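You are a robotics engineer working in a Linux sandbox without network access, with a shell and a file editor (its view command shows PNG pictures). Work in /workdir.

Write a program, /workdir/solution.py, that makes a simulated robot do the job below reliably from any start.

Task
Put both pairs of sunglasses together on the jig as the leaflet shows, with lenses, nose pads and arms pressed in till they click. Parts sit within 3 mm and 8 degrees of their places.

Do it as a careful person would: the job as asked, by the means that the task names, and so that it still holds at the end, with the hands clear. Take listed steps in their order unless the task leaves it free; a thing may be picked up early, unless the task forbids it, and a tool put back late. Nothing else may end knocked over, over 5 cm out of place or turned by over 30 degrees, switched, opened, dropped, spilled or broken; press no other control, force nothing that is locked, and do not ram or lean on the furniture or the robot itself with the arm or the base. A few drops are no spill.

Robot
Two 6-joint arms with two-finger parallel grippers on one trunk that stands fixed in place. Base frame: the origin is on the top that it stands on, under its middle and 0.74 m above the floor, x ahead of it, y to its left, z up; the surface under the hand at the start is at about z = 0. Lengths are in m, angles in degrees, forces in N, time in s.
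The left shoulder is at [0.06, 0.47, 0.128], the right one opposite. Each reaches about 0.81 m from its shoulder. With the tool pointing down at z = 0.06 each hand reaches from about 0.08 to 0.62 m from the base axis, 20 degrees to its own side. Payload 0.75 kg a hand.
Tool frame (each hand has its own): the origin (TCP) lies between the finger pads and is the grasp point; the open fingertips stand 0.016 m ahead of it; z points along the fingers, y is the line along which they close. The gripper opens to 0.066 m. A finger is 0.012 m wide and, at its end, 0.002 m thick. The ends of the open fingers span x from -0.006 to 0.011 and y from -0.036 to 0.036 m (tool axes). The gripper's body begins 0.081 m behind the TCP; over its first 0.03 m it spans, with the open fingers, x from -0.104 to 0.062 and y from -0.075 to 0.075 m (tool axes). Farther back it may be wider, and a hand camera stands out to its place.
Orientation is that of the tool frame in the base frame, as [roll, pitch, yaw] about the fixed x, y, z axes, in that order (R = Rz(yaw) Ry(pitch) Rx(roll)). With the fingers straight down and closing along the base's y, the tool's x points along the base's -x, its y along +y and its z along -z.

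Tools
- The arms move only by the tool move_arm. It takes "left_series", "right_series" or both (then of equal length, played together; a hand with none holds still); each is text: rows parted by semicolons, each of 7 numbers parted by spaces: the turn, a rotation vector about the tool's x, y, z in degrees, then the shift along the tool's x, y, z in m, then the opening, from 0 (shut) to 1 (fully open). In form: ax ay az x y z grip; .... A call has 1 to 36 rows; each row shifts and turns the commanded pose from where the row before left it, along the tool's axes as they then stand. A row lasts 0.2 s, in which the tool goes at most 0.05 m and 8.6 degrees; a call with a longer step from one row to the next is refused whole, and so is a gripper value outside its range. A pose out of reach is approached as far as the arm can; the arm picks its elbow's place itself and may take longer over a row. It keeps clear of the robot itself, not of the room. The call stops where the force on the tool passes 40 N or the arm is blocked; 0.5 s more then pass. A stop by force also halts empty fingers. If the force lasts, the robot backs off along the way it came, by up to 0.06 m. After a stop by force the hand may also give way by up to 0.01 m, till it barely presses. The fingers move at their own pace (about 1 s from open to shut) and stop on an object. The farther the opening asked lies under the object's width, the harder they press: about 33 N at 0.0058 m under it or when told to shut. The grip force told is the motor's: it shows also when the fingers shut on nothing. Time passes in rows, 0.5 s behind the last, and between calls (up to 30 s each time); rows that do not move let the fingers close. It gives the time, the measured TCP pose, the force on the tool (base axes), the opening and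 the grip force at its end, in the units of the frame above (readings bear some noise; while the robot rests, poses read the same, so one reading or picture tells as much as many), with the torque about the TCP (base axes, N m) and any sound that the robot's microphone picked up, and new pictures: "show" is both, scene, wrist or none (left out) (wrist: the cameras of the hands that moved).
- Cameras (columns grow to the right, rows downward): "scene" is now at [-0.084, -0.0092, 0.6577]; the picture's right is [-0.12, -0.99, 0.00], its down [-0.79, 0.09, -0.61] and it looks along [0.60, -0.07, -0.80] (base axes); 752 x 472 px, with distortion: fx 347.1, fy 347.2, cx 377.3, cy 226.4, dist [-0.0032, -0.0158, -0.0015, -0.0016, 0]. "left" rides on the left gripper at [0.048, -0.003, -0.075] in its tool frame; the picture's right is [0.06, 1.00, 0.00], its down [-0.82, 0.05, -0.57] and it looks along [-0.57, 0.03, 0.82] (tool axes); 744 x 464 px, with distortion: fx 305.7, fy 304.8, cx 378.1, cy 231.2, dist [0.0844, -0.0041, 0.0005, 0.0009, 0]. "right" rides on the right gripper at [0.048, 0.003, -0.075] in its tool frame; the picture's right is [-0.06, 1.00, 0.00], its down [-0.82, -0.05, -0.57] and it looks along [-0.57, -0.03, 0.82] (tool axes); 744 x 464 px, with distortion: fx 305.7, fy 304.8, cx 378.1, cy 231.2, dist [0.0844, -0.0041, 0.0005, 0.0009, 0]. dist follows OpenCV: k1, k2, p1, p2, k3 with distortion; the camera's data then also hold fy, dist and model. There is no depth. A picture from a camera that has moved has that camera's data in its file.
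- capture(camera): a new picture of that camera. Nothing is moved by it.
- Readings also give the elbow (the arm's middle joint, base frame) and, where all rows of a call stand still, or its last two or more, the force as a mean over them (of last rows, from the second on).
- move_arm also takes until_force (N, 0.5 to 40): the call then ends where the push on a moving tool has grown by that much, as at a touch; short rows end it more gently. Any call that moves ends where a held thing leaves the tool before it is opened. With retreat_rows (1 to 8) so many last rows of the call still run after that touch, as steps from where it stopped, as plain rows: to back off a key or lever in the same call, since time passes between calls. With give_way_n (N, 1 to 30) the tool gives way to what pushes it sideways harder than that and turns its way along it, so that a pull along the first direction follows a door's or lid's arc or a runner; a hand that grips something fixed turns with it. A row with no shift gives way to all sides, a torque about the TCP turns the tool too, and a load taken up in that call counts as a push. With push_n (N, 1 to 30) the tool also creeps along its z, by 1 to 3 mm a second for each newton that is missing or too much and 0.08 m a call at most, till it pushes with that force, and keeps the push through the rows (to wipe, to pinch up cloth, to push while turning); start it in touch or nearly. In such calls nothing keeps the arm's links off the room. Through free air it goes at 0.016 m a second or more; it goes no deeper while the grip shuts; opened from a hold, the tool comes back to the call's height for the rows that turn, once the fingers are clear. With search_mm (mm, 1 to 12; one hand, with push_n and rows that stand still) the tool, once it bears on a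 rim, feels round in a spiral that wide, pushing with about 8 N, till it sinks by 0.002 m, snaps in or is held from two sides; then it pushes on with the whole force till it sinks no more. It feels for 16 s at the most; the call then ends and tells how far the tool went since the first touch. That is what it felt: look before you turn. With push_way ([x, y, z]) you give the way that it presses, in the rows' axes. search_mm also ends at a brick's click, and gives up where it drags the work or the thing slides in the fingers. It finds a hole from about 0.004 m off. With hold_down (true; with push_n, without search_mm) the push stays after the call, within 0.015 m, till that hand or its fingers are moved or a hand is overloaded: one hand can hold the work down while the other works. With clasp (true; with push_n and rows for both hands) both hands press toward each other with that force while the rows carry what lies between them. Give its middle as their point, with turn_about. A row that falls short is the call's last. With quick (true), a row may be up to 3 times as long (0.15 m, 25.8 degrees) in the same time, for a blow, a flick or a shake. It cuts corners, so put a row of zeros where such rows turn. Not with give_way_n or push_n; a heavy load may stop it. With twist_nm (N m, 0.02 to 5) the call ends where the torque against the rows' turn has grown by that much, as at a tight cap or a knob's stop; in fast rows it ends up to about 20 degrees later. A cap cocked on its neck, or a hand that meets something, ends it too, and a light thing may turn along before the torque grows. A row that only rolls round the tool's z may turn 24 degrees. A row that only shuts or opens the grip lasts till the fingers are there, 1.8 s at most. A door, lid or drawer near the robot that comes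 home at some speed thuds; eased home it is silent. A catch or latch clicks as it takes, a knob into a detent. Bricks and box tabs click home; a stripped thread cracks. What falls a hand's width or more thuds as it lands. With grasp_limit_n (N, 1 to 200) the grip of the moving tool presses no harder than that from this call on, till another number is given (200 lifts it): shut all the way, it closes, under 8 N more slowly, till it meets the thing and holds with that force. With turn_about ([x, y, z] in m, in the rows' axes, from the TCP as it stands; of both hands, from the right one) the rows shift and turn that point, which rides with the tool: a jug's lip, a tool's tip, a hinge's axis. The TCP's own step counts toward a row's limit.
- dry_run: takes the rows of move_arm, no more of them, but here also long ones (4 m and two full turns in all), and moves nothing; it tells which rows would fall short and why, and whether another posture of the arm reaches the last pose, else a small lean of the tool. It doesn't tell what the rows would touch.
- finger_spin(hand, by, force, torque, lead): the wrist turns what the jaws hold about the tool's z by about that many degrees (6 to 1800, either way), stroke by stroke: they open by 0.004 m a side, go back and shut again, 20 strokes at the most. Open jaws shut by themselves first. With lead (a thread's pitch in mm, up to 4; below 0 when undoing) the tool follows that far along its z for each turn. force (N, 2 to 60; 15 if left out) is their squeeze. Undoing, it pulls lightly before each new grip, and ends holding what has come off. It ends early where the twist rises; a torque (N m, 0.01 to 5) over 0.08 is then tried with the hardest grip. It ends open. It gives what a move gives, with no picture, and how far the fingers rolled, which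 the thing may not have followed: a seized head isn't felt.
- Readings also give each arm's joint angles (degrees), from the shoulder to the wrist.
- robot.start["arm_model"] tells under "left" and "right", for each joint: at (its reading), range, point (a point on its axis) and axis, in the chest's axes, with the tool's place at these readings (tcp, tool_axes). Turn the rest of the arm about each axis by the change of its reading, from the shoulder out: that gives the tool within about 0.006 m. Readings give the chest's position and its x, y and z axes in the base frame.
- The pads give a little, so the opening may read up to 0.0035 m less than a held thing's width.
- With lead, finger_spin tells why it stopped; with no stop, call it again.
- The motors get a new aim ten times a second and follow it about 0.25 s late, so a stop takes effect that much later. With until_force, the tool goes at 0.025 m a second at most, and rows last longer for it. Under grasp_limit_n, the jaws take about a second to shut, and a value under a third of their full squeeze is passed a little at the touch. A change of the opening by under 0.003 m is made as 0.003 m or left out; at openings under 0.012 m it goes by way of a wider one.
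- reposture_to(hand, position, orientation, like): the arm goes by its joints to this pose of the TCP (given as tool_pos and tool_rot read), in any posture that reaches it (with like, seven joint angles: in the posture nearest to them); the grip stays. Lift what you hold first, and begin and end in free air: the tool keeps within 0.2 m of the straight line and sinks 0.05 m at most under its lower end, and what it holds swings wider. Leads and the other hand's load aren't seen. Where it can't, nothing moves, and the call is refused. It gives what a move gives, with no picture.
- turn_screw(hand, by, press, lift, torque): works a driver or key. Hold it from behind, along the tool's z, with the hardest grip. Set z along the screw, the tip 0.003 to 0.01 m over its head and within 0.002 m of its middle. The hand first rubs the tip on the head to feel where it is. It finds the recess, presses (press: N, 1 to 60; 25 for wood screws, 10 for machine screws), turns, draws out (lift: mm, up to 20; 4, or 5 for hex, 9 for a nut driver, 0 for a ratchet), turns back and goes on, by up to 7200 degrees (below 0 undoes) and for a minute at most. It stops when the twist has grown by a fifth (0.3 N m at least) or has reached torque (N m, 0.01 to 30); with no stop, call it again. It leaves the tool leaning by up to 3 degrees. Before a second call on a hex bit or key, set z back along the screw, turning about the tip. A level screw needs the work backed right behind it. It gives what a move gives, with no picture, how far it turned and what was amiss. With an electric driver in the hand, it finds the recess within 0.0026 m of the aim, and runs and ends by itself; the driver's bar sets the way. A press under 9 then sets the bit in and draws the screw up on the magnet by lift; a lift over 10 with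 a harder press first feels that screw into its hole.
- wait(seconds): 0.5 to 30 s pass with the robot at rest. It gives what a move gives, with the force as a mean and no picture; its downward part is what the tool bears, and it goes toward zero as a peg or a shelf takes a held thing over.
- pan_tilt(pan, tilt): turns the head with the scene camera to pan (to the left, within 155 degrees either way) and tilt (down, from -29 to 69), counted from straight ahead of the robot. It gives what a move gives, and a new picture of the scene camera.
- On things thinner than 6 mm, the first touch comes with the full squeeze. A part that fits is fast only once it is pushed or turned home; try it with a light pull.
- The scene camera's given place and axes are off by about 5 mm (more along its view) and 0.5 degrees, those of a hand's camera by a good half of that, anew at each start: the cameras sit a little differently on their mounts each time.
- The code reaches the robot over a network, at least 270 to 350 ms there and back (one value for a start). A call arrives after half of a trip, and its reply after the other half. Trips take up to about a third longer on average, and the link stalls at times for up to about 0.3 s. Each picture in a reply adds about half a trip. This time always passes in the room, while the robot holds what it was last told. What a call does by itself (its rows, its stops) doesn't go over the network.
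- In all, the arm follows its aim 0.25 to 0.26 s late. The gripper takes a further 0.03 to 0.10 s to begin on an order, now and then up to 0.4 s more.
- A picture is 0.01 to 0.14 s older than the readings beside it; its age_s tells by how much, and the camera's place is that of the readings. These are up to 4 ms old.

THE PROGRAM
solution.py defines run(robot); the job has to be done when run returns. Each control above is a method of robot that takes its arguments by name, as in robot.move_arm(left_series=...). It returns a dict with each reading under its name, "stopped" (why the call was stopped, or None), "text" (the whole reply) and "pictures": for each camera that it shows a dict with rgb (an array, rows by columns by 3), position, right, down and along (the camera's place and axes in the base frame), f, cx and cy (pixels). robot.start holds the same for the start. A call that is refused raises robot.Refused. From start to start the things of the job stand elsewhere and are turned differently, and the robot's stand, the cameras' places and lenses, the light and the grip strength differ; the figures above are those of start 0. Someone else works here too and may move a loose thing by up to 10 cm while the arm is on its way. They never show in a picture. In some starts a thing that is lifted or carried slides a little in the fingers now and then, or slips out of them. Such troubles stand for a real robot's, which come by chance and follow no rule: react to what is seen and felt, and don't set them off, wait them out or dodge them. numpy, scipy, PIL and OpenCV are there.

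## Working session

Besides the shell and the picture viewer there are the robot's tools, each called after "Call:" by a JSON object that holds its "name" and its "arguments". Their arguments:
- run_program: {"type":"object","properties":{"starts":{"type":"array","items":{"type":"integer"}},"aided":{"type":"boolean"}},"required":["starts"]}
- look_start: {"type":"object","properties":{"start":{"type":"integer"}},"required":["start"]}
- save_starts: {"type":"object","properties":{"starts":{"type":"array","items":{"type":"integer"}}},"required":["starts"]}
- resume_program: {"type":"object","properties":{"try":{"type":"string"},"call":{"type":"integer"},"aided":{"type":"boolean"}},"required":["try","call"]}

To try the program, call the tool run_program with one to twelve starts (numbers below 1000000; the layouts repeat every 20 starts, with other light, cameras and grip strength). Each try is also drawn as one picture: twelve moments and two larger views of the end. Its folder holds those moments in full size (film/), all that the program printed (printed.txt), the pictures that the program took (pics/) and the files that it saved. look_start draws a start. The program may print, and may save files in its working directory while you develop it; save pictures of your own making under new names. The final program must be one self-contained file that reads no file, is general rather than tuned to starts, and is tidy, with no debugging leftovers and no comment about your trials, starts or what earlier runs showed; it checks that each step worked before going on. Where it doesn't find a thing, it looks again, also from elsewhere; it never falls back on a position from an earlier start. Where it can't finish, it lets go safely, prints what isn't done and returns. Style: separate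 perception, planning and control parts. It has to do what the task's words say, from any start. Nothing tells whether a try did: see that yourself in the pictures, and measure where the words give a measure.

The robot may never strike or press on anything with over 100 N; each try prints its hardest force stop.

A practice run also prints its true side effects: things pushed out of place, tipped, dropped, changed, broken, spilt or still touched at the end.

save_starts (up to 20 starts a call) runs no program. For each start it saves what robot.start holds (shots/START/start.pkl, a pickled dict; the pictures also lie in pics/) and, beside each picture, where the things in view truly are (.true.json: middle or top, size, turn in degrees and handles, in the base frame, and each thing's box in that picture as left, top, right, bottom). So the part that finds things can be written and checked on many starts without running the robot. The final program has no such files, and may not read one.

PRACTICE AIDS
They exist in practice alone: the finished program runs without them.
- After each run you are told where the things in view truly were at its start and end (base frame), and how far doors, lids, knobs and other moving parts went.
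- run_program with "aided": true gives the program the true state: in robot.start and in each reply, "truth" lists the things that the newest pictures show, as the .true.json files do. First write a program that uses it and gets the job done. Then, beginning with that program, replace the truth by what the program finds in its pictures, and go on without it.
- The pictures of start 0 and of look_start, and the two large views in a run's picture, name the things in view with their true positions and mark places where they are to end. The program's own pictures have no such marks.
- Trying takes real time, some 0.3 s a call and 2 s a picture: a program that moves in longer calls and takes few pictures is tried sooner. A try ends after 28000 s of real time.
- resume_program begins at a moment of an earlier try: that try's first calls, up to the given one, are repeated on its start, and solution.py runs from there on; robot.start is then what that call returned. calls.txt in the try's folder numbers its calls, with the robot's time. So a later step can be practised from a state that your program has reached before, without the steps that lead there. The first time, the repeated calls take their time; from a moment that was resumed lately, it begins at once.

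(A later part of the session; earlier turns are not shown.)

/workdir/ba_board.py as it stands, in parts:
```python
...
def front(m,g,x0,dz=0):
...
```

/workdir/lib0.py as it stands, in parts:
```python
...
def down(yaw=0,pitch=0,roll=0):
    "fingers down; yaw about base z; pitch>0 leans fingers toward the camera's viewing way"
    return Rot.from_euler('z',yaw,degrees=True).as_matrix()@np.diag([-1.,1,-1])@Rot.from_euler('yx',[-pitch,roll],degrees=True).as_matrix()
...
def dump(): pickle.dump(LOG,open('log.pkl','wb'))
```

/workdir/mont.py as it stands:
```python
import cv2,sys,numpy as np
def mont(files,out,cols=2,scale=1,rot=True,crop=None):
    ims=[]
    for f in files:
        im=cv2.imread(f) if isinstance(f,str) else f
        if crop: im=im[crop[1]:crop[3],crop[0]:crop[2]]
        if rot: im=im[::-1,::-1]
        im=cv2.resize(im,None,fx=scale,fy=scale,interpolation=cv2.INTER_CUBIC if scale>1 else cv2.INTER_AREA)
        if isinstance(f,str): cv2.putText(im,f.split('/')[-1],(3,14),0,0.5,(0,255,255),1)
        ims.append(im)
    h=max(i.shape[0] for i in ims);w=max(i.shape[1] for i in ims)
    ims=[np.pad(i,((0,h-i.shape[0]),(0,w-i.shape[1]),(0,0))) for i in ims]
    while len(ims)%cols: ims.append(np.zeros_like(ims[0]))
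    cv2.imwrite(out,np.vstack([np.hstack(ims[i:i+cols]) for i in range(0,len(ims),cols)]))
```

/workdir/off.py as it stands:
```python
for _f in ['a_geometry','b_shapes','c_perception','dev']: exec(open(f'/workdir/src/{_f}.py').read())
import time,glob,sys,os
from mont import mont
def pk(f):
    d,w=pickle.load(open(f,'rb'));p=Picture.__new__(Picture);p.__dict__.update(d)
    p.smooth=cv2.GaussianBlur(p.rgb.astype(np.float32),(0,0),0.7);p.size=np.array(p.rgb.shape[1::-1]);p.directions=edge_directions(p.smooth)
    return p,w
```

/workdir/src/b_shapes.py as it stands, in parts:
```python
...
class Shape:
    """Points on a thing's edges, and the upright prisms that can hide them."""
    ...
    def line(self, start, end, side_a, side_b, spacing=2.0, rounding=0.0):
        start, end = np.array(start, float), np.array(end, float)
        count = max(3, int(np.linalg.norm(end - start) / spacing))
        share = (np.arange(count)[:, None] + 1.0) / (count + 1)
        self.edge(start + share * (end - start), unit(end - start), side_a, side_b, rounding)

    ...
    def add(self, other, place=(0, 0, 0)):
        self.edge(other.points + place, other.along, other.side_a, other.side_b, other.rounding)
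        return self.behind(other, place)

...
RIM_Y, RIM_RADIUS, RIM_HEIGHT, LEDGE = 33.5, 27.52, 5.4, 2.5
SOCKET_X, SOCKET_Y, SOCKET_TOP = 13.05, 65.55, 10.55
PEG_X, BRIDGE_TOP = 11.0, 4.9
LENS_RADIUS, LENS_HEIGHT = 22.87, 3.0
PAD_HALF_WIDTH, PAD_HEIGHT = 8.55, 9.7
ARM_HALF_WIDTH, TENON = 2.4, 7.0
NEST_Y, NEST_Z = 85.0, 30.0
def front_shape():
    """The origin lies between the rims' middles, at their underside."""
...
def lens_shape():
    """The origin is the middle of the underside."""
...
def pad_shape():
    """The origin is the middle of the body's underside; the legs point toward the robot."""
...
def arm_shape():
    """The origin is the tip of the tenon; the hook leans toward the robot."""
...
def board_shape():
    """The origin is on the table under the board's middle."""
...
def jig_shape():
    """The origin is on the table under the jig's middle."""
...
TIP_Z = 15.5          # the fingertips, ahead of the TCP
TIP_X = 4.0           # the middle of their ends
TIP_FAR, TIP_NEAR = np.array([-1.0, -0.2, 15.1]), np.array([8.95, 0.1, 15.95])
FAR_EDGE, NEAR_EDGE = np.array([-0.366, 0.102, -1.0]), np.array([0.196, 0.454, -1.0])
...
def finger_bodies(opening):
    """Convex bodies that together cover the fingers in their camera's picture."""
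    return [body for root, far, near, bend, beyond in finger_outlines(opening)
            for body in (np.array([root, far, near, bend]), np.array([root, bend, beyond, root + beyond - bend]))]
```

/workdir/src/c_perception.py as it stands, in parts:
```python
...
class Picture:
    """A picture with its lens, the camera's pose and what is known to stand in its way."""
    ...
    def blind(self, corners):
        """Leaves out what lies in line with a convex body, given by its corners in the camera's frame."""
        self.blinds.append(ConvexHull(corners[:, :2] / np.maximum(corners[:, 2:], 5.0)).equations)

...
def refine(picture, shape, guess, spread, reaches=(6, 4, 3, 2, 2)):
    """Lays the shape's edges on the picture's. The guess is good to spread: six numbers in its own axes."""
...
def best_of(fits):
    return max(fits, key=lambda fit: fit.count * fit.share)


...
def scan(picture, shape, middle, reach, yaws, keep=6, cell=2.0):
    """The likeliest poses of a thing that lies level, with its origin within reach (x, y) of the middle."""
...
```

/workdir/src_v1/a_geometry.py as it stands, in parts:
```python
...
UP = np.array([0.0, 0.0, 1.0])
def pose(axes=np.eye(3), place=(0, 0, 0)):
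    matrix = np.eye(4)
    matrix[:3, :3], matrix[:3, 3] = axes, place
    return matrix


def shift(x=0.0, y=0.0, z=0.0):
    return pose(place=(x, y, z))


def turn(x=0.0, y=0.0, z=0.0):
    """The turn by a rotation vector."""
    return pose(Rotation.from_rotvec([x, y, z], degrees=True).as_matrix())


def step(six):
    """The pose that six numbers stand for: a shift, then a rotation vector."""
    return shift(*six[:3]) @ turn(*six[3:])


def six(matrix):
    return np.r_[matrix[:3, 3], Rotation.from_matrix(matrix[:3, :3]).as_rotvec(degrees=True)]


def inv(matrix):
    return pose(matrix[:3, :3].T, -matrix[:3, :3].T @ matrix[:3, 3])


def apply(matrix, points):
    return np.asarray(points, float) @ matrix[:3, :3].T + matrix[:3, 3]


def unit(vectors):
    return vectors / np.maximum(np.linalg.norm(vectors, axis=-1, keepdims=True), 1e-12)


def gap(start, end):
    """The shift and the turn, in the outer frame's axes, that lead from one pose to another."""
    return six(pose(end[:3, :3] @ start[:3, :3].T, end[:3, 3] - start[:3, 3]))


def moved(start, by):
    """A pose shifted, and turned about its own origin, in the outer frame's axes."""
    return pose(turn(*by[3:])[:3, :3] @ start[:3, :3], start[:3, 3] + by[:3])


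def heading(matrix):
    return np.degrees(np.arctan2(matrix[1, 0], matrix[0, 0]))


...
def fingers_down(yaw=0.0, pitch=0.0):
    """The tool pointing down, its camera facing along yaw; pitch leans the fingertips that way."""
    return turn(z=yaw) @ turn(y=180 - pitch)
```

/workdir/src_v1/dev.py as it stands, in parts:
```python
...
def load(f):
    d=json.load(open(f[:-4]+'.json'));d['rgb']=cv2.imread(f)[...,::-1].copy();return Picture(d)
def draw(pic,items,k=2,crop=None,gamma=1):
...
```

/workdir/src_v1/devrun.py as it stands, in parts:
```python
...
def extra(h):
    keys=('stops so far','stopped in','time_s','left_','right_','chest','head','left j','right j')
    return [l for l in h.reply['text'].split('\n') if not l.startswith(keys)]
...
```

```bash
cd /workdir && cat > src/d_control.py <<'E'
# ======================================================================================================
# Control: one arm with soft, sticky joints
# ======================================================================================================

FULL_OPENING = 66.0
JOINTS = [0, 1, 3, 4, 5, 6]                                 # base, shoulder, elbow and the three of the wrist
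WRIST = np.array([0.0, 0.0, -200.0])
STICTION = np.array([0.18, 0.65, 0.55, 0.25, 0.3, 0.3])     # how far a joint's aim may lead before it slips
SAG = np.array([0.0, -0.75, -0.35, 0.0, 0.0, 0.0])          # the lead that just bears the arm's weight
CREEP = np.array([0.025, 0.08])                             # the share of its lead that a stuck shoulder or elbow creeps a second
STIFFNESS = np.array([6.3, 6.3, 6.3, 2.0, 2.0, 2.0])        # N m a degree
SHOWN = 1.4                                                 # N m that the force reading shows for a degree of lead


class Trouble(Exception):
    """A step did not go as planned."""


class Linkage:
    """The arm's joints, from the shoulder out."""

    def __init__(self, start, side):
        model = start["arm_model"][side]
        self.at, self.ranges, axes, points = (np.array(model[key], float)[JOINTS] for key in ("at", "range", "axis", "point"))
        self.axes, self.points = unit(axes), 1000 * (points + start["chest position"])
        self.tool = pose(Rotation.from_matrix(np.transpose(model["tool_axes"])).as_matrix(),
                         1000 * np.add(model["tcp"], start["chest position"]))

    def follow(self, joints, point=(0, 0, 0)):
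        """The tool's pose, and how a point of it shifts and the tool turns for one degree of each joint."""
        link, ways, pivots = pose(), [], []
        for axis, pivot, angle in zip(self.axes, self.points, joints - self.at):
            ways.append(link[:3, :3] @ axis)
            pivots.append(apply(link, pivot))
            link = link @ shift(*pivot) @ turn(*axis * angle) @ shift(*-pivot)
        tool = link @ self.tool
        return tool, np.c_[np.radians(np.cross(ways, apply(tool, point) - pivots)), ways].T

    def slack(self, goal):
        """How far the joints stay from the ends of their ranges at a goal with the fingers down."""
        x, y = goal[:2, 3] - self.points[0, :2]
        base = np.degrees(np.arctan2(y, x))
        joints = np.array([base, 10, 80, 0, 90, base - facing(goal)])
        for _ in range(12):
            tool, jacobian = self.follow(joints)
            change = np.linalg.solve(jacobian, gap(tool, goal))
            if np.abs(change).max() < 1:
                return np.minimum(joints - self.ranges[:, 0], self.ranges[:, 1] - joints).min()
            joints = joints + change / max(np.abs(change).max() / 25, 1)
        return -30.0


class Hand:
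    """Keeps track of the aim that the motors were given, and steers by the lead of that aim, joint by joint."""

    def __init__(self, robot, side):
        self.robot, self.side = robot, side
        self.linkage = Linkage(robot.start, side)
        self.clicks = 0
        self.take(robot.start)
        self.aim, self.grip = self.pose, self.opening
        self.mount = None
        self.rest = SAG.copy()

    def take(self, reply):
        def reading(name):
            return np.array(reply[f"{self.side}_{name}"], float)
        self.reply = reply
        axes = Rotation.from_euler("xyz", reading("tool_rot"), degrees=True).as_matrix()
        self.pose = pose(axes, 1000 * reading("tool_pos"))
        self.opening = 1000 * float(reading("width"))
        self.force = reading("mean force" if f"{self.side}_mean force" in reply else "contact_force")
        self.joints = reading("joint angles")
        heard = " ".join(line for line in reply["text"].splitlines() if line.startswith("heard"))
        self.clicks += "snap" in heard or "click" in heard
        if extra(self) or reply['stopped']: say('!!', reply['time_s'], reply['stopped'], extra(self))  #dev

    def jacobian(self, point=(0, 0, 0)):
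        return self.linkage.follow(self.joints[JOINTS], point)[1]

    def lead_now(self):
        return np.linalg.solve(self.jacobian(), gap(self.pose, self.aim))

    def strain(self):
        """The lead of the three big joints beyond their rest, as their motors' torques show it."""
        return -np.degrees(self.jacobian(WRIST)[:3, :3].T @ self.force) / 1000 / SHOWN

    def send(self, aims, **options):
        """Leads the aim through these poses, one a row."""
        for first in range(0, len(aims), 36):
            rows, last = [], None
            for aim in aims[first:first + 36]:
                change = np.zeros(6) if aim is last else six(inv(self.aim) @ aim)
                change, last = np.r_[np.round(change[:3], 1), np.round(change[3:], 2)], aim
                self.aim = self.aim @ step(change)
                rows.append("%.2f %.2f %.2f %.4f %.4f %.4f %.3f"
                            % (*change[3:], *change[:3] / 1000, self.grip / FULL_OPENING))
            self.take(self.robot.move_arm(**{self.side + "_series": "; ".join(rows)}, **options))
            if self.reply["stopped"]:
                self.aim = self.pose
                raise Trouble(self.reply["stopped"])

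    def glide(self, *aims, pace=30.0, hold=0):
        """Straight lines through the aims, at pace mm a row, with a pause at each corner."""
        path, start = [], self.aim
        for aim in aims:
            way = gap(start, aim)
            count = int(max(np.linalg.norm(way[:3]) / pace, np.linalg.norm(way[3:]) / 7)) + 1
            path += path[-1:] + [moved(start, way * (k + 1) / count) for k in range(count)]
            start = aim
        self.send(path + path[-1:] * hold)

    def move(self, *goals, **options):
        """Straight lines through the goals, allowing for the arm's sag."""
        sag = self.jacobian() @ self.rest
        self.glide(*[moved(goal, sag) for goal in goals], **options)

    def renew_aim(self):
        """In free air, gives the aim outright, so that it is known for certain again."""
        self.aim = moved(self.pose, self.jacobian() @ self.rest)
        angles = Rotation.from_matrix(self.aim[:3, :3]).as_euler("xyz", degrees=True)
        self.take(self.robot.reposture_to(hand=self.side, position=list(self.aim[:3, 3] / 1000),
                                          orientation=list(angles), like=list(self.joints)))

    def set_grip(self, opening):
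        self.grip = opening
        self.send([self.aim] * 2)

    def lead(self, lead, hold=3):
        """Sets each joint's aim so far beyond where it would rest."""
        self.glide(moved(self.pose, self.jacobian() @ (self.rest + lead)), hold=hold)

    def relax(self):
        self.lead(np.zeros(6), hold=0)

    def miss(self, goal, point):
        """Where the shoulder alone would bring a point of the tool beside its place at the goal, and its height."""
        sink = self.jacobian(point)[:3, 1]
        miss = apply(goal, point) - apply(self.pose, point)
        return (miss - sink * miss[2] / sink[2])[:2], -miss[2]

    def settle(self, goal, point, across, above, rounds=14):
        """Brings a point of the tool over its place at the goal: within across, at a height in the range above."""
        t0 = self.reply['time_s']  #dev
        lead = np.zeros(6)
        for count in range(rounds):
            aside, height = self.miss(goal, point)
            if np.linalg.norm(aside) < across and above[0] <= height <= above[1]:
                break
            jacobian = self.jacobian(point)
            miss = np.r_[aside, 0] + jacobian[:3, 1] / jacobian[2, 1] * (np.mean(above) - height)
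            wrist = np.linalg.solve(jacobian, np.r_[miss, gap(self.pose, goal)[3:]])[3:]
            wrist = np.where(np.abs(wrist) > 0.6, wrist, 0)
            need = np.r_[np.linalg.solve(jacobian[:3, :3], miss - jacobian[:3, 3:] @ wrist), wrist]
            reach = np.abs(need[:3]) * np.linalg.norm(jacobian[:3, :3], axis=0)
            need[:3] *= reach > [0.4 * across, 0.3 * (above[1] - above[0]), 0.4 * across]
            lead, seconds = self.lead_for(need, lead)
            self.lead(lead, max(3, int((seconds - 1) / 0.2)))
            self.rest[1:3] += 0.25 * (self.lead_now()[:3] - self.strain() - self.rest[:3])[1:]
        aside, height = self.miss(goal, point)
        say('   settle', count, '%.0fs' % (self.reply['time_s'] - t0), aside, '%.2f' % height, gap(self.pose, goal)[3:], self.rest[1:3])  #dev
        return np.linalg.norm(aside)

    def lead_for(self, need, last):
        """The leads that turn the joints as needed, and for how long: big steps by slipping, small ones by creeping."""
        slips = np.abs(need) > [0, 0.2, 0.15, 0, 0, 0]
        lead = np.where(slips, np.abs(need) + STICTION * [0.7, 0.75, 0.6, 0.6, 0.6, 0.6], 0)
        creep, most = np.abs(need[1:3]) / CREEP, 0.65 * STICTION[1:3]
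        seconds = 0 if slips[1:].any() else np.clip((creep / most).max(), 1.5, 5)
        lead[1:3] = np.where(slips[1:3], lead[1:3], np.minimum(creep / max(seconds, 1.5), most))
        lead[1] += 0.45 * (slips[1] and need[1] < 0)
        if need[0] * last[0] > 0:
            lead[0] = max(lead[0], min(abs(self.lead_now()[0]), 2 * STICTION[0]) + abs(need[0]))
        return np.sign(need) * lead, seconds

    def bear(self, point, force):
        """Has a point of the tool push with this force, or come nearer to what it is to push on."""
        lead = np.degrees(self.jacobian(point)[:3].T @ force) / 1000 / STIFFNESS
        self.lead(lead + [0, 0.55, 0, 0, 0, 0])

    def picture(self):
        self.send([self.aim] * 2, show="wrist")
        picture = Picture(self.reply["pictures"][self.side])
        if self.mount is not None:
            picture.pose = self.pose @ self.mount
            for body in finger_bodies(self.opening):
                picture.blind(apply(inv(self.mount), body))
        return picture


E
cat >> src/a_geometry.py <<'E'
def facing(tool):
    """The yaw of a tool that points down."""
    return np.degrees(np.arctan2(-tool[0, 1], tool[1, 1]))


E
cat >> src/b_shapes.py <<'E'


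def hand_boxes(opening):
    """Boxes that cover the hand, as rows of lowest and highest x, y and z in the tool frame."""
    boxes = [(-25, 25, -75, 75, -125, -81), (-104, -55, -25, 25, -140, -96), (-60, -25, -20, 20, -140, -110),
             (25, 62, -13, 13, -88, -60), (-30, 30, -30, 30, -220, -110)]
    for up in range(6, 97, 6):
        far, near = TIP_FAR + up * FAR_EDGE, TIP_NEAR + up * NEAR_EDGE
        for side in (-1, 1):
            ys = sorted(side * (opening / 2 + np.array([0, min(near[1] + 2, 30)])))
            boxes.append((max(far[0], -24), min(near[0], 24), *ys, TIP_Z - up, TIP_Z - up + 6))
    return np.array(boxes, float)


E
cat > src/e_planning.py <<'E'
# ======================================================================================================
# Planning: the parts and their order, how to hold each, and ways round what stands up
# ======================================================================================================

TIPS = np.array([TIP_X, 0, TIP_Z])
VIEW = 70.0           # how far back along the fingers the hand first looks at its goal
DECK = 60.0           # all but the arms lies under this height
ROOM = 16.0           # the room that is worth seeking round the hand


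def tips_at(x, y, z, yaw=0.0, pitch=0.0):
    """The tool's pose with its fingertips at this place."""
    return shift(x, y, z) @ fingers_down(yaw, pitch) @ shift(*-TIPS)


def backed(tool, way):
    return tool @ shift(z=-way)


class Kind:
    """A kind of part: its shape, its width between the fingers, their opening round it, and the ways to hold it."""

    def __init__(self, name, shape, width, opening, grasps, turns=(0,)):
        self.name, self.shape, self.width, self.opening = name, shape, width, opening
        self.grasps, self.turns = grasps, turns


FRONT = Kind("front", front_shape(), 2 * RIM_RADIUS, 66,
             [tips_at(0, -side * RIM_Y, -0.5, side * yaw, pitch)
              for pitch in (-5, 5, 15) for yaw in (90, 70, 110) for side in (-1, 1)])
LENS = Kind("lens", lens_shape(), 2 * LENS_RADIUS, 55,
            [tips_at(0, 0, -1.0, 0, pitch) for pitch in (-7, -12, 0)], turns=range(-120, 121, 15))
PAD = Kind("nose pad", pad_shape(), 2 * PAD_HALF_WIDTH, 26, [tips_at(0, 0, 4.5, 0, pitch) for pitch in (16, 20, 24)])
ARM = Kind("arm", arm_shape(), 2 * ARM_HALF_WIDTH, 24, [tips_at(0, 0, 94, 0, pitch) for pitch in (12, 18)])


class Part:
    """One part, with its place on its board and its place on the front."""

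    def __init__(self, kind, on_board, on_front):
        self.kind, self.on_board, self.on_front = kind, np.array(on_board, float), np.array(on_front, float)
        self.state = "on board"


class Pair:
    """One pair of sunglasses: its parts in the leaflet's order, and its nest on the jig."""

    def __init__(self, name, lens_hue, nest_side):
        self.name, self.lens_hue = name, lens_hue
        self.nest = np.array([0, nest_side * NEST_Y, NEST_Z])
        sides = (-nest_side, nest_side)
        self.parts = [Part(FRONT, (-55, 0, 20), (0, 0, 0)),
                      *(Part(LENS, (8.1, side * 50, 21.6), (0, side * RIM_Y, LEDGE)) for side in sides),
                      Part(PAD, (13.1, 0, 19.9), (PEG_X, 0, BRIDGE_TOP)),
                      *(Part(ARM, (64.8, side * 35, 9), (SOCKET_X, side * SOCKET_Y, SOCKET_TOP - TENON)) for side in sides)]

    def those(self, state, but=None):
        return [part for part in self.parts if part.state == state and part is not but]

    def board(self):
        """The board's shape with what lies on it."""
        shape = board_shape()
        for part in self.those("on board"):
            shape.add(part.kind.shape, part.on_board)
        return shape

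    def glasses(self):
        """The shape of what is put together so far."""
        shape = Shape()
        for part in self.those("mounted"):
            shape.add(part.kind.shape, part.on_front)
        return shape


def loaded_jig(pairs):
    shape = jig_shape()
    for pair in pairs:
        shape.add(pair.glasses(), pair.nest)
    return shape


def standing_arms(pair, board, pairs, jig, but=None):
    """Points on the arms that stand in this pair's board or on the jig."""
    places = [board @ shift(*part.on_board) for part in pair.those("on board", but) if part.kind is ARM]
    places += [jig @ shift(*other.nest + part.on_front)
               for other in pairs for part in other.those("mounted", but) if part.kind is ARM]
    return np.vstack([apply(place, ARM.shape.points[::4]) for place in places] + [1e4 * UP])


def room(tool, boxes, obstacles):
    """How near the hand comes to any of these points."""
    points = apply(inv(tool), obstacles)[:, None]
    return np.linalg.norm(np.maximum(0, np.maximum(boxes[:, ::2] - points, points - boxes[:, 1::2])), axis=2).min()


def best_turn(kind, grasp, where, liked, linkage, obstacles):
    """The merit of a grasp on a part that lies there, and the turn of a round part that serves it best."""
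    def merit(angle):
        tools = [backed(where @ turn(z=angle) @ grasp, way) for way in (0, VIEW / 2, VIEW)]
        nearest = min(room(tool, hand_boxes(kind.opening), obstacles) for tool in tools)
        slack = min(linkage.slack(tool) for tool in tools[::2])
        return min(nearest, ROOM) - 2 * max(14 - slack, 0) - abs(angle - liked) / 30
    return max((merit(angle), angle) for angle in kind.turns)


def plan_grasp(part, source, target, linkage, obstacles):
    """The grasp that leaves the most room at both places, and a round part's turn at each."""
    liked = 90 * np.sign(part.on_front[1]) * (part.kind is LENS)
    plans = []
    for rank, grasp in enumerate(part.kind.grasps):
        taking, taken = best_turn(part.kind, grasp, source, liked, linkage, obstacles)
        laying, laid = best_turn(part.kind, grasp, target, -liked, linkage, obstacles)
        plans.append((min(taking, laying) + 0.2 * max(taking, laying) - 0.2 * rank, rank, taken, laid))
        if min(taking, laying) > ROOM - 1:
            break
    _, rank, taken, laid = max(plans)
    say('   plan', np.array(max(plans)))  #dev
    return part.kind.grasps[rank], turn(z=taken), turn(z=laid)


def plan_way(start, goal, boxes, obstacles):
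    """The corners of a low way that keeps clear: up, across (round the near side if need be) and down."""
    def raised(tool, lift):
        corners = boxes[:, [[x, y, z] for x in (0, 1) for y in (2, 3) for z in (4, 5)]]
        return shift(z=max(DECK + lift - apply(tool, corners)[..., 2].min(), 0)) @ tool

    ways = []
    for lift, back in sorted(((lift, back) for lift in (0, 30, 70, 140) for back in (0, 60, 120)), key=lambda way: 2 * way[0] + way[1]):
        first, last = raised(start, lift), raised(goal, lift)
        middle = shift(*(first[:3, 3] + last[:3, 3]) / 2 - [back, 0, 0]) @ fingers_down((facing(first) + facing(last)) / 2)
        middle = middle @ turn(y=np.degrees(np.arcsin((first[2, 0] + last[2, 0]) / 2)))
        corners = [start, first, middle, last, goal]
        rooms = [min(room(moved(a, share * gap(a, b)), boxes, obstacles), 1.5 * ROOM)
                 for a, b in zip(corners, corners[1:]) for share in np.linspace(0, 1, 9)]
        ways.append((min(rooms), -len(ways), corners))
        if min(rooms) >= min(rooms[0], rooms[-1]) - 1:
            break
    corners = max(ways, key=lambda way: way[:2])[2]
    if len(ways) > 1: say('   way', len(ways), '%.0f' % max(w[0] for w in ways))  #dev
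    return [corner for corner, before in zip(corners[1:], corners) if not np.allclose(corner, before)]


E
cat > mk.sh <<'E'
cd /workdir/src && cat a_geometry.py b_shapes.py c_perception.py d_control.py e_planning.py f_job.py devrun.py ${1:-/dev/null} > ../solution.py
E
cat > t.py <<'E'
from off import *
say=lambda *a:print(*a[1:],end=' ')
for f in ['d_control','e_planning']: exec(open(f'src/{f}.py').read())
np.set_printoptions(precision=0)
print([round(np.degrees(np.arcsin(fingers_down(30,12)[2,0])),1), six(inv(fingers_down(30,12))@fingers_down(30)@turn(y=np.degrees(np.arcsin(fingers_down(30,12)[2,0])))),facing(fingers_down(100,10))])
lay={}
for i in range(20):
    s=pickle.load(open(f'shots/{i}/start.pkl','rb'));p=load(f'shots/{i}/pics/000_scene.png')
    prs=[Pair('t',0,1),Pair('c',0,-1)]
    if os.path.exists('lay.pkl'): L=pickle.load(open('lay.pkl','rb'))[i]
    else: L=[best_of([refine(p,S,g,[8,8,2,.3,.3,4],(4,3,2,2)) for g in scan(p,S,mid,reach,np.arange(-60,61,4))]).pose for S,mid,reach in ((jig_shape(),(300,0,0),(220,250)),(prs[0].board(),(300,330,0),(230,280)),(prs[0].board(),(300,-330,0),(230,280)))]
    lay[i]=L;t0=time.time()
    print(i,*[np.array([*w[:2,3],heading(w)]) for w in L])
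    for pr,B,side in zip(prs,L[1:],('left','right')):
        k=Linkage(s,side);print('   ',end='')
        for part in pr.parts:
            plan_grasp(part,B@shift(*part.on_board),L[0]@shift(*pr.nest+part.on_front),k,standing_arms(pr,B,prs,L[0],part));part.state='mounted'
        print('%.0fs'%(time.time()-t0))
pickle.dump(lay,open('lay.pkl','wb'))
E
python t.py
```

```text
[np.float64(-12.0), array([ 0.,  0.,  0., -0., -0., -0.]), np.float64(100.0)]
0 [351.   5.  -0.] [289. 290.   2.] [ 295. -311.   -8.]
   [18.  8.  0.  0.] [ 10.   1. -90.  75.] [  3.   0.  75. -75.] [14.  2.  0.  0.] [19.  0.  0.  0.] [19.  0.  0.  0.] 2s
   [19.  0.  0.  0.] [ 14.   1. 105. -90.] [  13.    1. -105.  120.] [14.  2.  0.  0.] [3. 0. 0. 0.] [19.  0.  0.  0.] 3s
1 [344.  66.   0.] [238. 340.   1.] [ 257. -246.  -12.]
   [19.  0.  0.  0.] [ 10.   1. -90.  75.] [  3.   0.  75. -90.] [14.  2.  0.  0.] [19.  0.  0.  0.] [19.  0.  0.  0.] 1s
   [19.  0.  0.  0.] [ 14.   1. 105. -90.] [  13.    1. -105.  120.] [14.  2.  0.  0.] [-85.   0.   0.   0.] [19.  0.  0.  0.] 3s
2 [352.   5.   0.] [334. 303.  -3.] [ 303. -311.   -7.]
   [18.  8.  0.  0.] [  3.   0. -75.  75.] [ 10.   1.  90. -90.] [14.  2.  0.  0.] [19.  0.  0.  0.] [19.  0.  0.  0.] 2s
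   [19.  0.  0.  0.] [ 14.   1. 105. -90.] [  13.    1. -105.  120.] [14.  2.  0.  0.] [3. 0. 0. 0.] [19.  0.  0.  0.] 3s
3 [354.  -9.  -0.] [322. 336.  24.] [ 245. -334.   30.]
   [18.  8.  0.  0.] [  13.    1. -105.   75.] [  2.   0.  60. -75.] [14.  2.  0.  0.] [19.  0.  0.  0.] [19.  0.  0.  0.] 1s
   [19.  0.  0.  0.] [ 14.   1. 105. -90.] [  13.    1. -105.  120.] [14.  2.  0.  0.] [3. 0. 0. 0.] [19.  0.  0.  0.] 2s
4 [206. -98.   0.] [164. 228.   1.] [ 322. -422.    5.]
   [15.  2.  0.  0.] [-71.   1. -90.  90.] [  2.   0.  75. -60.] [-70.   0.   0.   0.] [-69.   0.   0.   0.] [19.  0.  0.  0.] 2s
   [19.  0.  0.  0.] [ 14.   1. 105. -90.] [  13.    1. -105.  120.] [14.  2.  0.  0.] [3. 0. 0. 0.] [19.  0.  0.  0.] 3s
5 [355. -46.  -0.] [371. 276.  18.] [ 268. -349.   -9.]
   [18.  8.  0.  0.] [  13.    1. -105.   75.] [  2.   0.  60. -75.] [14.  2.  0.  0.] [-69.   0.   0.   0.] [19.  0.  0.  0.] 2s
   [19.  0.  0.  0.] [ 14.   1. 105. -90.] [  13.    1. -105.  120.] [14.  2.  0.  0.] [3. 0. 0. 0.] [19.  0.  0.  0.] 3s
6 [350. -92.  -0.] [367. 258.  -9.] [ 373. -431.   24.]
   [18.  8.  0.  0.] [  2.   1. -75.  60.] [10.  1. 90.  0.] [14.  2.  0.  0.] [-69.   0.   0.   0.] [19.  0.  0.  0.] 1s
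   [19.  0.  0.  0.] [ 14.   1. 105. -90.] [  13.    1. -105.  120.] [14.  2.  0.  0.] [3. 0. 0. 0.] [19.  0.  0.  0.] 2s
7 [357.   7.  -0.] [238. 311.  18.] [ 279. -290.   17.]
   [18.  8.  0.  0.] [  13.    1. -105.   75.] [  2.   0.  60. -75.] [14.  2.  0.  0.] [19.  0.  0.  0.] [19.  0.  0.  0.] 1s
   [19.  0.  0.  0.] [ 14.   1. 105. -90.] [  13.    1. -105.  120.] [14.  2.  0.  0.] [3. 0. 0. 0.] [19.  0.  0.  0.] 2s
8 [357. -91.  -1.] [395. 256.  38.] [ 269. -408.   -7.]
   [18.  8.  0.  0.] [ -23.    0. -105.  120.] [  2.   0.  45. -75.] [14.  2.  0.  0.] [-69.   0.   0.   0.] [19.  0.  0.  0.] 2s
   [19.  0.  0.  0.] [ 14.   1. 105. -90.] [  13.    1. -105.  120.] [14.  2.  0.  0.] [3. 0. 0. 0.] [19.  0.  0.  0.] 3s
9 [300. -99.  -0.] [189. 192.   2.] [ 322. -412.   20.]
   [18.  8.  0.  0.] [ 10.   1. -90.  45.] [  3.   0.  75. -75.] [11.  1.  0.  0.] [-69.   0.   0.   0.] [19.  0.  0.  0.] 2s
   [19.  0.  0.  0.] [ 14.   1. 105. -90.] [  13.    1. -105.  120.] [14.  2.  0.  0.] [3. 0. 0. 0.] [19.  0.  0.  0.] 3s
10 [344.   2.   0.] [383. 309. -11.] [ 281. -329.   18.]
   [18.  8.  0.  0.] [  3.   0. -75.  75.] [ 10.   1.  90. -90.] [14.  2.  0.  0.] [19.  0.  0.  0.] [19.  0.  0.  0.] 1s
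   [19.  0.  0.  0.] [ 14.   1. 105. -90.] [  13.    1. -105.  120.] [14.  2.  0.  0.] [3. 0. 0. 0.] [19.  0.  0.  0.] 2s
11 [352. 106.  -0.] [362. 425. -32.] [ 229. -214.   11.]
   [19.  1.  0.  0.] [  2.   0. -45.  90.] [ 14.   1. 105. -75.] [14.  2.  0.  0.] [19.  0.  0.  0.] [19.  0.  0.  0.] 1s
   [19.  0.  0.  0.] [ 14.   1. 105. -90.] [  13.    1. -105.  120.] [14.  2.  0.  0.] [-85.   0.   0.   0.] [19.  0.  0.  0.] 2s
12 [250. -99.   0.] [250. 242.  23.] [ 281. -426.   26.]
   [19.  0.  0.  0.] [ -70.    0. -105.   90.] [  2.   0.  60. -90.] [-70.   2.   0.   0.] [-69.   0.   0.   0.] [19.  0.  0.  0.] 2s
   [19.  0.  0.  0.] [ 14.   1. 105. -90.] [  13.    1. -105.  120.] [14.  2.  0.  0.] [3. 0. 0. 0.] [19.  0.  0.  0.] 3s
13 [347.  -0.  -0.] [313. 314. -25.] [ 263. -340.  -17.]
   [14.  3.  0.  0.] [  2.   0. -60.  75.] [ 14.   1. 105. -75.] [14.  2.  0.  0.] [19.  0.  0.  0.] [19.  0.  0.  0.] 1s
   [19.  0.  0.  0.] [ 14.   1. 105. -90.] [  13.    1. -105.  120.] [14.  2.  0.  0.] [3. 0. 0. 0.] [19.  0.  0.  0.] 2s
14 [346. -97.   0.] [271. 207.   3.] [ 257. -436.   -8.]
   [19.  0.  0.  0.] [-19.   1. -90. 120.] [  3.   0.  75. -90.] [14.  2.  0.  0.] [-69.   0.   0.   0.] [19.  0.  0.  0.] 1s
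   [19.  0.  0.  0.] [ 14.   1. 105. -90.] [  13.    1. -105.  120.] [14.  2.  0.  0.] [3. 0. 0. 0.] [19.  0.  0.  0.] 2s
15 [308. -56.  -0.] [209. 258.  10.] [ 262. -364.   12.]
   [18.  8.  0.  0.] [ 10.   1. -90.  60.] [  3.   0.  75. -75.] [14.  2.  0.  0.] [-69.   0.   0.   0.] [19.  0.  0.  0.] 1s
   [19.  0.  0.  0.] [ 14.   1. 105. -90.] [  13.    1. -105.  120.] [14.  2.  0.  0.] [3. 0. 0. 0.] [19.  0.  0.  0.] 2s
16 [294.  44.  -0.] [356. 321.   0.] [ 213. -259.   10.]
   [18.  8.  0.  0.] [ 10.   1. -90.  75.] [  3.   0.  75. -75.] [14.  2.  0.  0.] [19.  0.  0.  0.] [19.  0.  0.  0.] 1s
   [19.  0.  0.  0.] [ 14.   1. 105. -90.] [  13.    1. -105.  120.] [14.  2.  0.  0.] [3. 0. 0. 0.] [19.  0.  0.  0.] 2s
17 [305.   7.   0.] [272. 321.   5.] [ 306. -296.  -15.]
   [19.  0.  0.  0.] [ 10.   1. -90.  75.] [  3.   0.  75. -90.] [14.  2.  0.  0.] [19.  0.  0.  0.] [19.  0.  0.  0.] 1s
   [19.  0.  0.  0.] [ 14.   1. 105. -90.] [  13.    1. -105.  120.] [14.  2.  0.  0.] [3. 0. 0. 0.] [19.  0.  0.  0.] 2s
18 [357. -45.  -0.] [366. 251.   4.] [ 319. -391.   20.]
   [18.  8.  0.  0.] [ 10.   1. -90.  75.] [  3.   0.  75. -75.] [14.  2.  0.  0.] [-69.   0.   0.   0.] [19.  0.  0.  0.] 1s
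   [19.  0.  0.  0.] [ 14.   1. 105. -90.] [  13.    1. -105.  120.] [14.  2.  0.  0.] [3. 0. 0. 0.] [19.  0.  0.  0.] 2s
19 [290. -51.  -0.] [267. 298.  28.] [ 317. -381.   25.]
   [18.  8.  0.  0.] [  13.    1. -105.   60.] [  2.   0.  60. -75.] [14.  2.  0.  0.] [-69.   0.   0.   0.] [19.  0.  0.  0.] 1s
   [19.  0.  0.  0.] [ 14.   1. 105. -90.] [  13.    1. -105.  120.] [14.  2.  0.  0.] [3. 0. 0. 0.] [19.  0.  0.  0.] 2s
```

```bash
cd /workdir && cat > t.py <<'E'
from off import *
say=lambda *a:print(*a[1:],end=' ')
for f in ['d_control','e_planning']: exec(open(f'src/{f}.py').read())
np.set_printoptions(precision=0)
lay=pickle.load(open('lay.pkl','rb'))
for i in (4,12,0):
    s=pickle.load(open(f'shots/{i}/start.pkl','rb'));k=Linkage(s,'left');print(k.at,k.points[0],k.slack(lay[i][0]@tips_at(11,85,40,0,16)),k.slack(backed(lay[i][0]@tips_at(11,85,40,0,16),70)),k.slack(lay[i][1]@tips_at(13,0,24,0,16)),k.slack(backed(lay[i][1]@tips_at(13,0,24,0,16),70)))
for i in range(20):
    s=pickle.load(open(f'shots/{i}/start.pkl','rb'));row=[]
    for side,sg in (('left',1),('right',-1)):
        k=Linkage(s,side)
        row.append(np.array([min(k.slack(lay[i][0]@tips_at(13,sg*19.5,33.5+h+dz,0,p)) for dz in (0,28)) for p,h in ((12,94),(20,80),(27,66),(34,56),(40,50),(46,46))]))
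    print(i,*row)
ims=[draw(pk(f'runs/024_start0/{n}.pkl')[0],[],2,(250,0,500,140),.5) for n in ('t0','t1')]
ims.append(cv2.resize((255*(cv2.imread('start0/pics/000_scene.png')[60:200,0:250]/255)**.5).astype(np.uint8),None,fx=2,fy=2))
cv2.imwrite('pics/a.png',np.hstack(ims))
E
python t.py; cat fing2.py | head -40
```

```text
[ 52.  17.  61.   0. 103.  52.] [ 60. 470.  80.] -30.0 -30.0 39.393449414638496 45.149536048496515
[50.  3. 82.  0. 96. 50.] [ 60. 470.  80.] 35.84734720270828 -30.0 47.65020805580346 53.724628914929625
[30. -9. 93. -0. 97. 29.] [ 60. 470.  80.] 44.96621310977895 51.08265722855664 42.02304773669874 46.526628257600834
0 [35. 39. 40. 41. 41. 41.] [34. 38. 39. 40. 40. 40.]
1 [47. 50. 51. 51. 50. 49.] [-30.  20.  25.  27.  27.  28.]
2 [36. 39. 40. 41. 41. 40.] [33. 37. 39. 39. 39. 39.]
3 [32. 36. 38. 38. 38. 38.] [36. 39. 41. 41. 41. 40.]
4 [-30. -30. -30. -30. -30. -30.] [50. 55. 58. 60. 59. 57.]
5 [-30.  25.  29.  30.  31.  31.] [44. 46. 47. 47. 47. 46.]
6 [-30. -30. -30. -30. -30. -30.] [49. 54. 55. 55. 55. 54.]
7 [35. 39. 40. 41. 41. 41.] [32. 37. 38. 38. 39. 38.]
8 [-30. -30. -30. -30. -30. -30.] [48. 54. 55. 55. 55. 54.]
9 [-30. -30. -30. -30. -30. -30.] [50. 58. 60. 60. 59. 58.]
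10 [36. 39. 40. 41. 41. 40.] [35. 38. 40. 40. 40. 40.]
11 [49. 57. 57. 58. 57. 56.] [-30. -30. -30. -30.  14.  16.]
12 [-30. -30. -30. -30. -30. -30.] [51. 57. 61. 63. 61. 60.]
13 [35. 38. 40. 40. 40. 39.] [35. 38. 40. 40. 40. 39.]
14 [-30. -30. -30. -30. -30. -30.] [49. 56. 56. 56. 56. 55.]
15 [-30.  29.  31. -30. -30. -30.] [49. 52. 52. 52. 51. 50.]
16 [47. 51. 52. 51. 50. 49.] [29. 34. 35. 35. 35. 34.]
17 [40. 44. 44. 45. 44. 44.] [39. 42. 43. 42. 42. 42.]
18 [-30.  25.  29.  31.  31.  31.] [43. 46. 47. 48. 48. 47.]
19 [-30.  32.  34. -30. -30. -30.] [46. 52. 53. 53. 53. 51.]
from fing import *
# p: A(3) B(3) da(x,y per -z) db(x,y per -z) B2(dy)
p0=np.array([1.5,0,16, 11.5,0,16, -.33,.0, .3,.3])
def pts(p,w):
    P=[];T=[];N=[]
    for s in (1,-1):
        S=np.array([1,s,1.]);A=p[:3]+[0,w/2,0];B=p[3:6]+[0,w/2,0]
        da=np.r_[p[6:8],-1];db=np.r_[p[8:10],-1]
        for a,d,ts,sg in ((A,da,np.linspace(1.5,40,14),1),(A,B-A,np.linspace(.15,.85,8),-1),(B,db,np.linspace(1.5,28,14),-1)):
            for t in ts: P.append((a+t*d)*S);T.append(d*S*sg*s)
    return np.array(P),np.array(T)
def uvn(c,x,P,T):
    R=c.R@Rot.from_rotvec(x[:3],degrees=True).as_matrix();u=c.pc((P-c.p-x[3:])@R);t=c.pc((P+T*.01-c.p-x[3:])@R)-u;t/=np.linalg.norm(t,axis=1)[:,None]
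    return u,np.c_[t[:,1],-t[:,0]]
keys=sorted({d[0] for d in data});X={k:np.zeros(6) for k in keys}
for k,w,c in data: c.g=cv2.GaussianBlur(c.rgb.astype(np.float32).mean(2),(0,0),.8);c.lg=np.log(cv2.GaussianBlur(c.g,(0,0),1.5)+10)
def samp(im,u): return cv2.remap(im,u[...,0].astype(np.float32),u[...,1].astype(np.float32),cv2.INTER_LINEAR,borderMode=cv2.BORDER_REPLICATE)
def match(c,x,p,w,L):
    P,T=pts(p,w);u,n=uvn(c,x,P,T);t=np.arange(-L-1,L+1.1,.25);pr=samp(c.g,u[:,None]+t[None,:,None]*n[:,None])
    g=(pr[:,4:]-pr[:,:-4])*SG;t=t[2:-2];k=(g/(pr[:,2:-2]*0+1)*np.exp(-.5*(t/L)**2))[:,1:-1].argmax(1)+1;r=np.arange(len(u));a,b,d=g[r,k-1],g[r,k],g[r,k+1]
    off=t[k]+np.clip(.125*(a-d)/np.minimum(a-2*b+d,-1e-6),-.3,.3)
    return u+off[:,None]*n,n,np.clip((b-3)/15,0,1)*(u[:,1]<460)*(u[:,0]>3)*(u[:,0]<740)
k,w,c=data[5];P,T=pts(p0,w);u,n=uvn(c,np.zeros(6),P,T)
SG=1 if n[0,0]*(372-u[0,0])>0 else -1
def acquire(c,p,w):
    P,T=pts(p,w);best=(-9,)
    for dz in (-9,-6,-3,0,3,6,9):
        for dx in np.arange(-12,12,1.):
            for dy in np.arange(-9,9,1.):
                x=np.r_[0,0,0,dx,dy,dz];u,n=uvn(c,x,P,T);v=np.clip(SG*(samp(c.lg,(u+3*n)[None])-samp(c.lg,(u-3*n)[None])),-1,.6).mean()
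                if v>best[0]: best=(v,x)
    return best
p=p0.copy()
for k,w,c in data:
    if w>60: v,X[k]=acquire(c,p,w)
from scipy.sparse import lil_matrix
for L in (10,8,6,4,3,2,2):
    ms=[match(c,X[k],p,w,L) for k,w,c in data]
    def f(z):
        pp=z[:10];out=[]
```

```bash
cd /workdir && python - <<'E'
s=open('src/d_control.py').read()
s=s.replace("joints = np.array([base, 10, 80, 0, 90, base - facing(goal)])","joints = np.array([base * self.axes[0, 2], 10, 80, 0, 90, (base - facing(goal)) * self.axes[0, 2]])")
open('src/d_control.py','w').write(s)
E
python t.py; python -c "
import pickle;print(pickle.load(open('shots/0/start.pkl','rb'))['arm_model']['left']['axis'])"
```

```text
[ 52.  17.  61.   0. 103.  52.] [ 60. 470.  80.] 37.814990538295575 42.24853874678653 39.38519274165651 45.39536257784738
[50.  3. 82.  0. 96. 50.] [ 60. 470.  80.] 35.386107921685145 39.82711626440769 47.33909114894351 53.795508553878975
[30. -9. 93. -0. 97. 29.] [ 60. 470.  80.] 44.96241730346178 51.12738377781757 42.15096525400497 46.678681127636736
0 [35. 39. 41. 41. 41. 41.] [34. 38. 39. 40. 40. 40.]
1 [47. 50. 50. 51. 50. 49.] [-30.  20.  25.  27.  27.  28.]
2 [36. 39. 41. 41. 41. 40.] [33. 37. 39. 39. 39. 39.]
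3 [32. 36. 37. 38. 38. 38.] [36. 39. 41. 41. 41. 40.]
4 [-30.  23.  26.  26.  26.  25.] [50. 55. 58. 60. 59. 57.]
5 [-30.  25.  29.  30.  31.  31.] [44. 46. 47. 47. 47. 46.]
6 [-30. -30. -30.  16.  20.  21.] [49. 54. 55. 55. 55. 54.]
7 [35. 39. 40. 41. 41. 40.] [32. 37. 38. 38. 39. 38.]
8 [-30. -30. -30.  17.  20.  22.] [48. 54. 55. 55. 55. 54.]
9 [-30. -30.  15.  21.  22.  23.] [50. 58. 60. 60. 59. 58.]
10 [36. 39. 41. 41. 41. 40.] [35. 38. 40. 40. 40. 40.]
11 [49. 56. 57. 58. 57. 56.] [-30. -30. -30. -30.  14.  16.]
12 [-30. -30.  22.  24.  24.  24.] [51. 57. 61. 63. 61. 60.]
13 [35. 38. 39. 40. 40. 39.] [35. 38. 40. 40. 40. 39.]
14 [-30. -30. -30.  14.  18.  19.] [49. 56. 56. 56. 56. 55.]
15 [23. 29. 31. 31. 32. 31.] [49. 52. 52. 52. 51. 50.]
16 [47. 51. 51. 51. 51. 49.] [29. 34. 35. 35. 35. 34.]
17 [40. 44. 45. 44. 44. 43.] [39. 42. 43. 42. 42. 42.]
18 [-30.  25.  29.  31.  31.  31.] [43. 46. 47. 48. 48. 47.]
19 [27. 32. 34. 34. 34. 34.] [46. 52. 53. 53. 53. 51.]
[[0.0, 0.0, -1.0], [0.4935, 0.8697, 0.0], [0.0, 0.0, 0.0], [0.4935, 0.8697, 0.0], [-0.8653, 0.491, -0.1005], [0.4934, 0.8698, 0.0014], [0.0114, -0.0081, 0.9999]]
```

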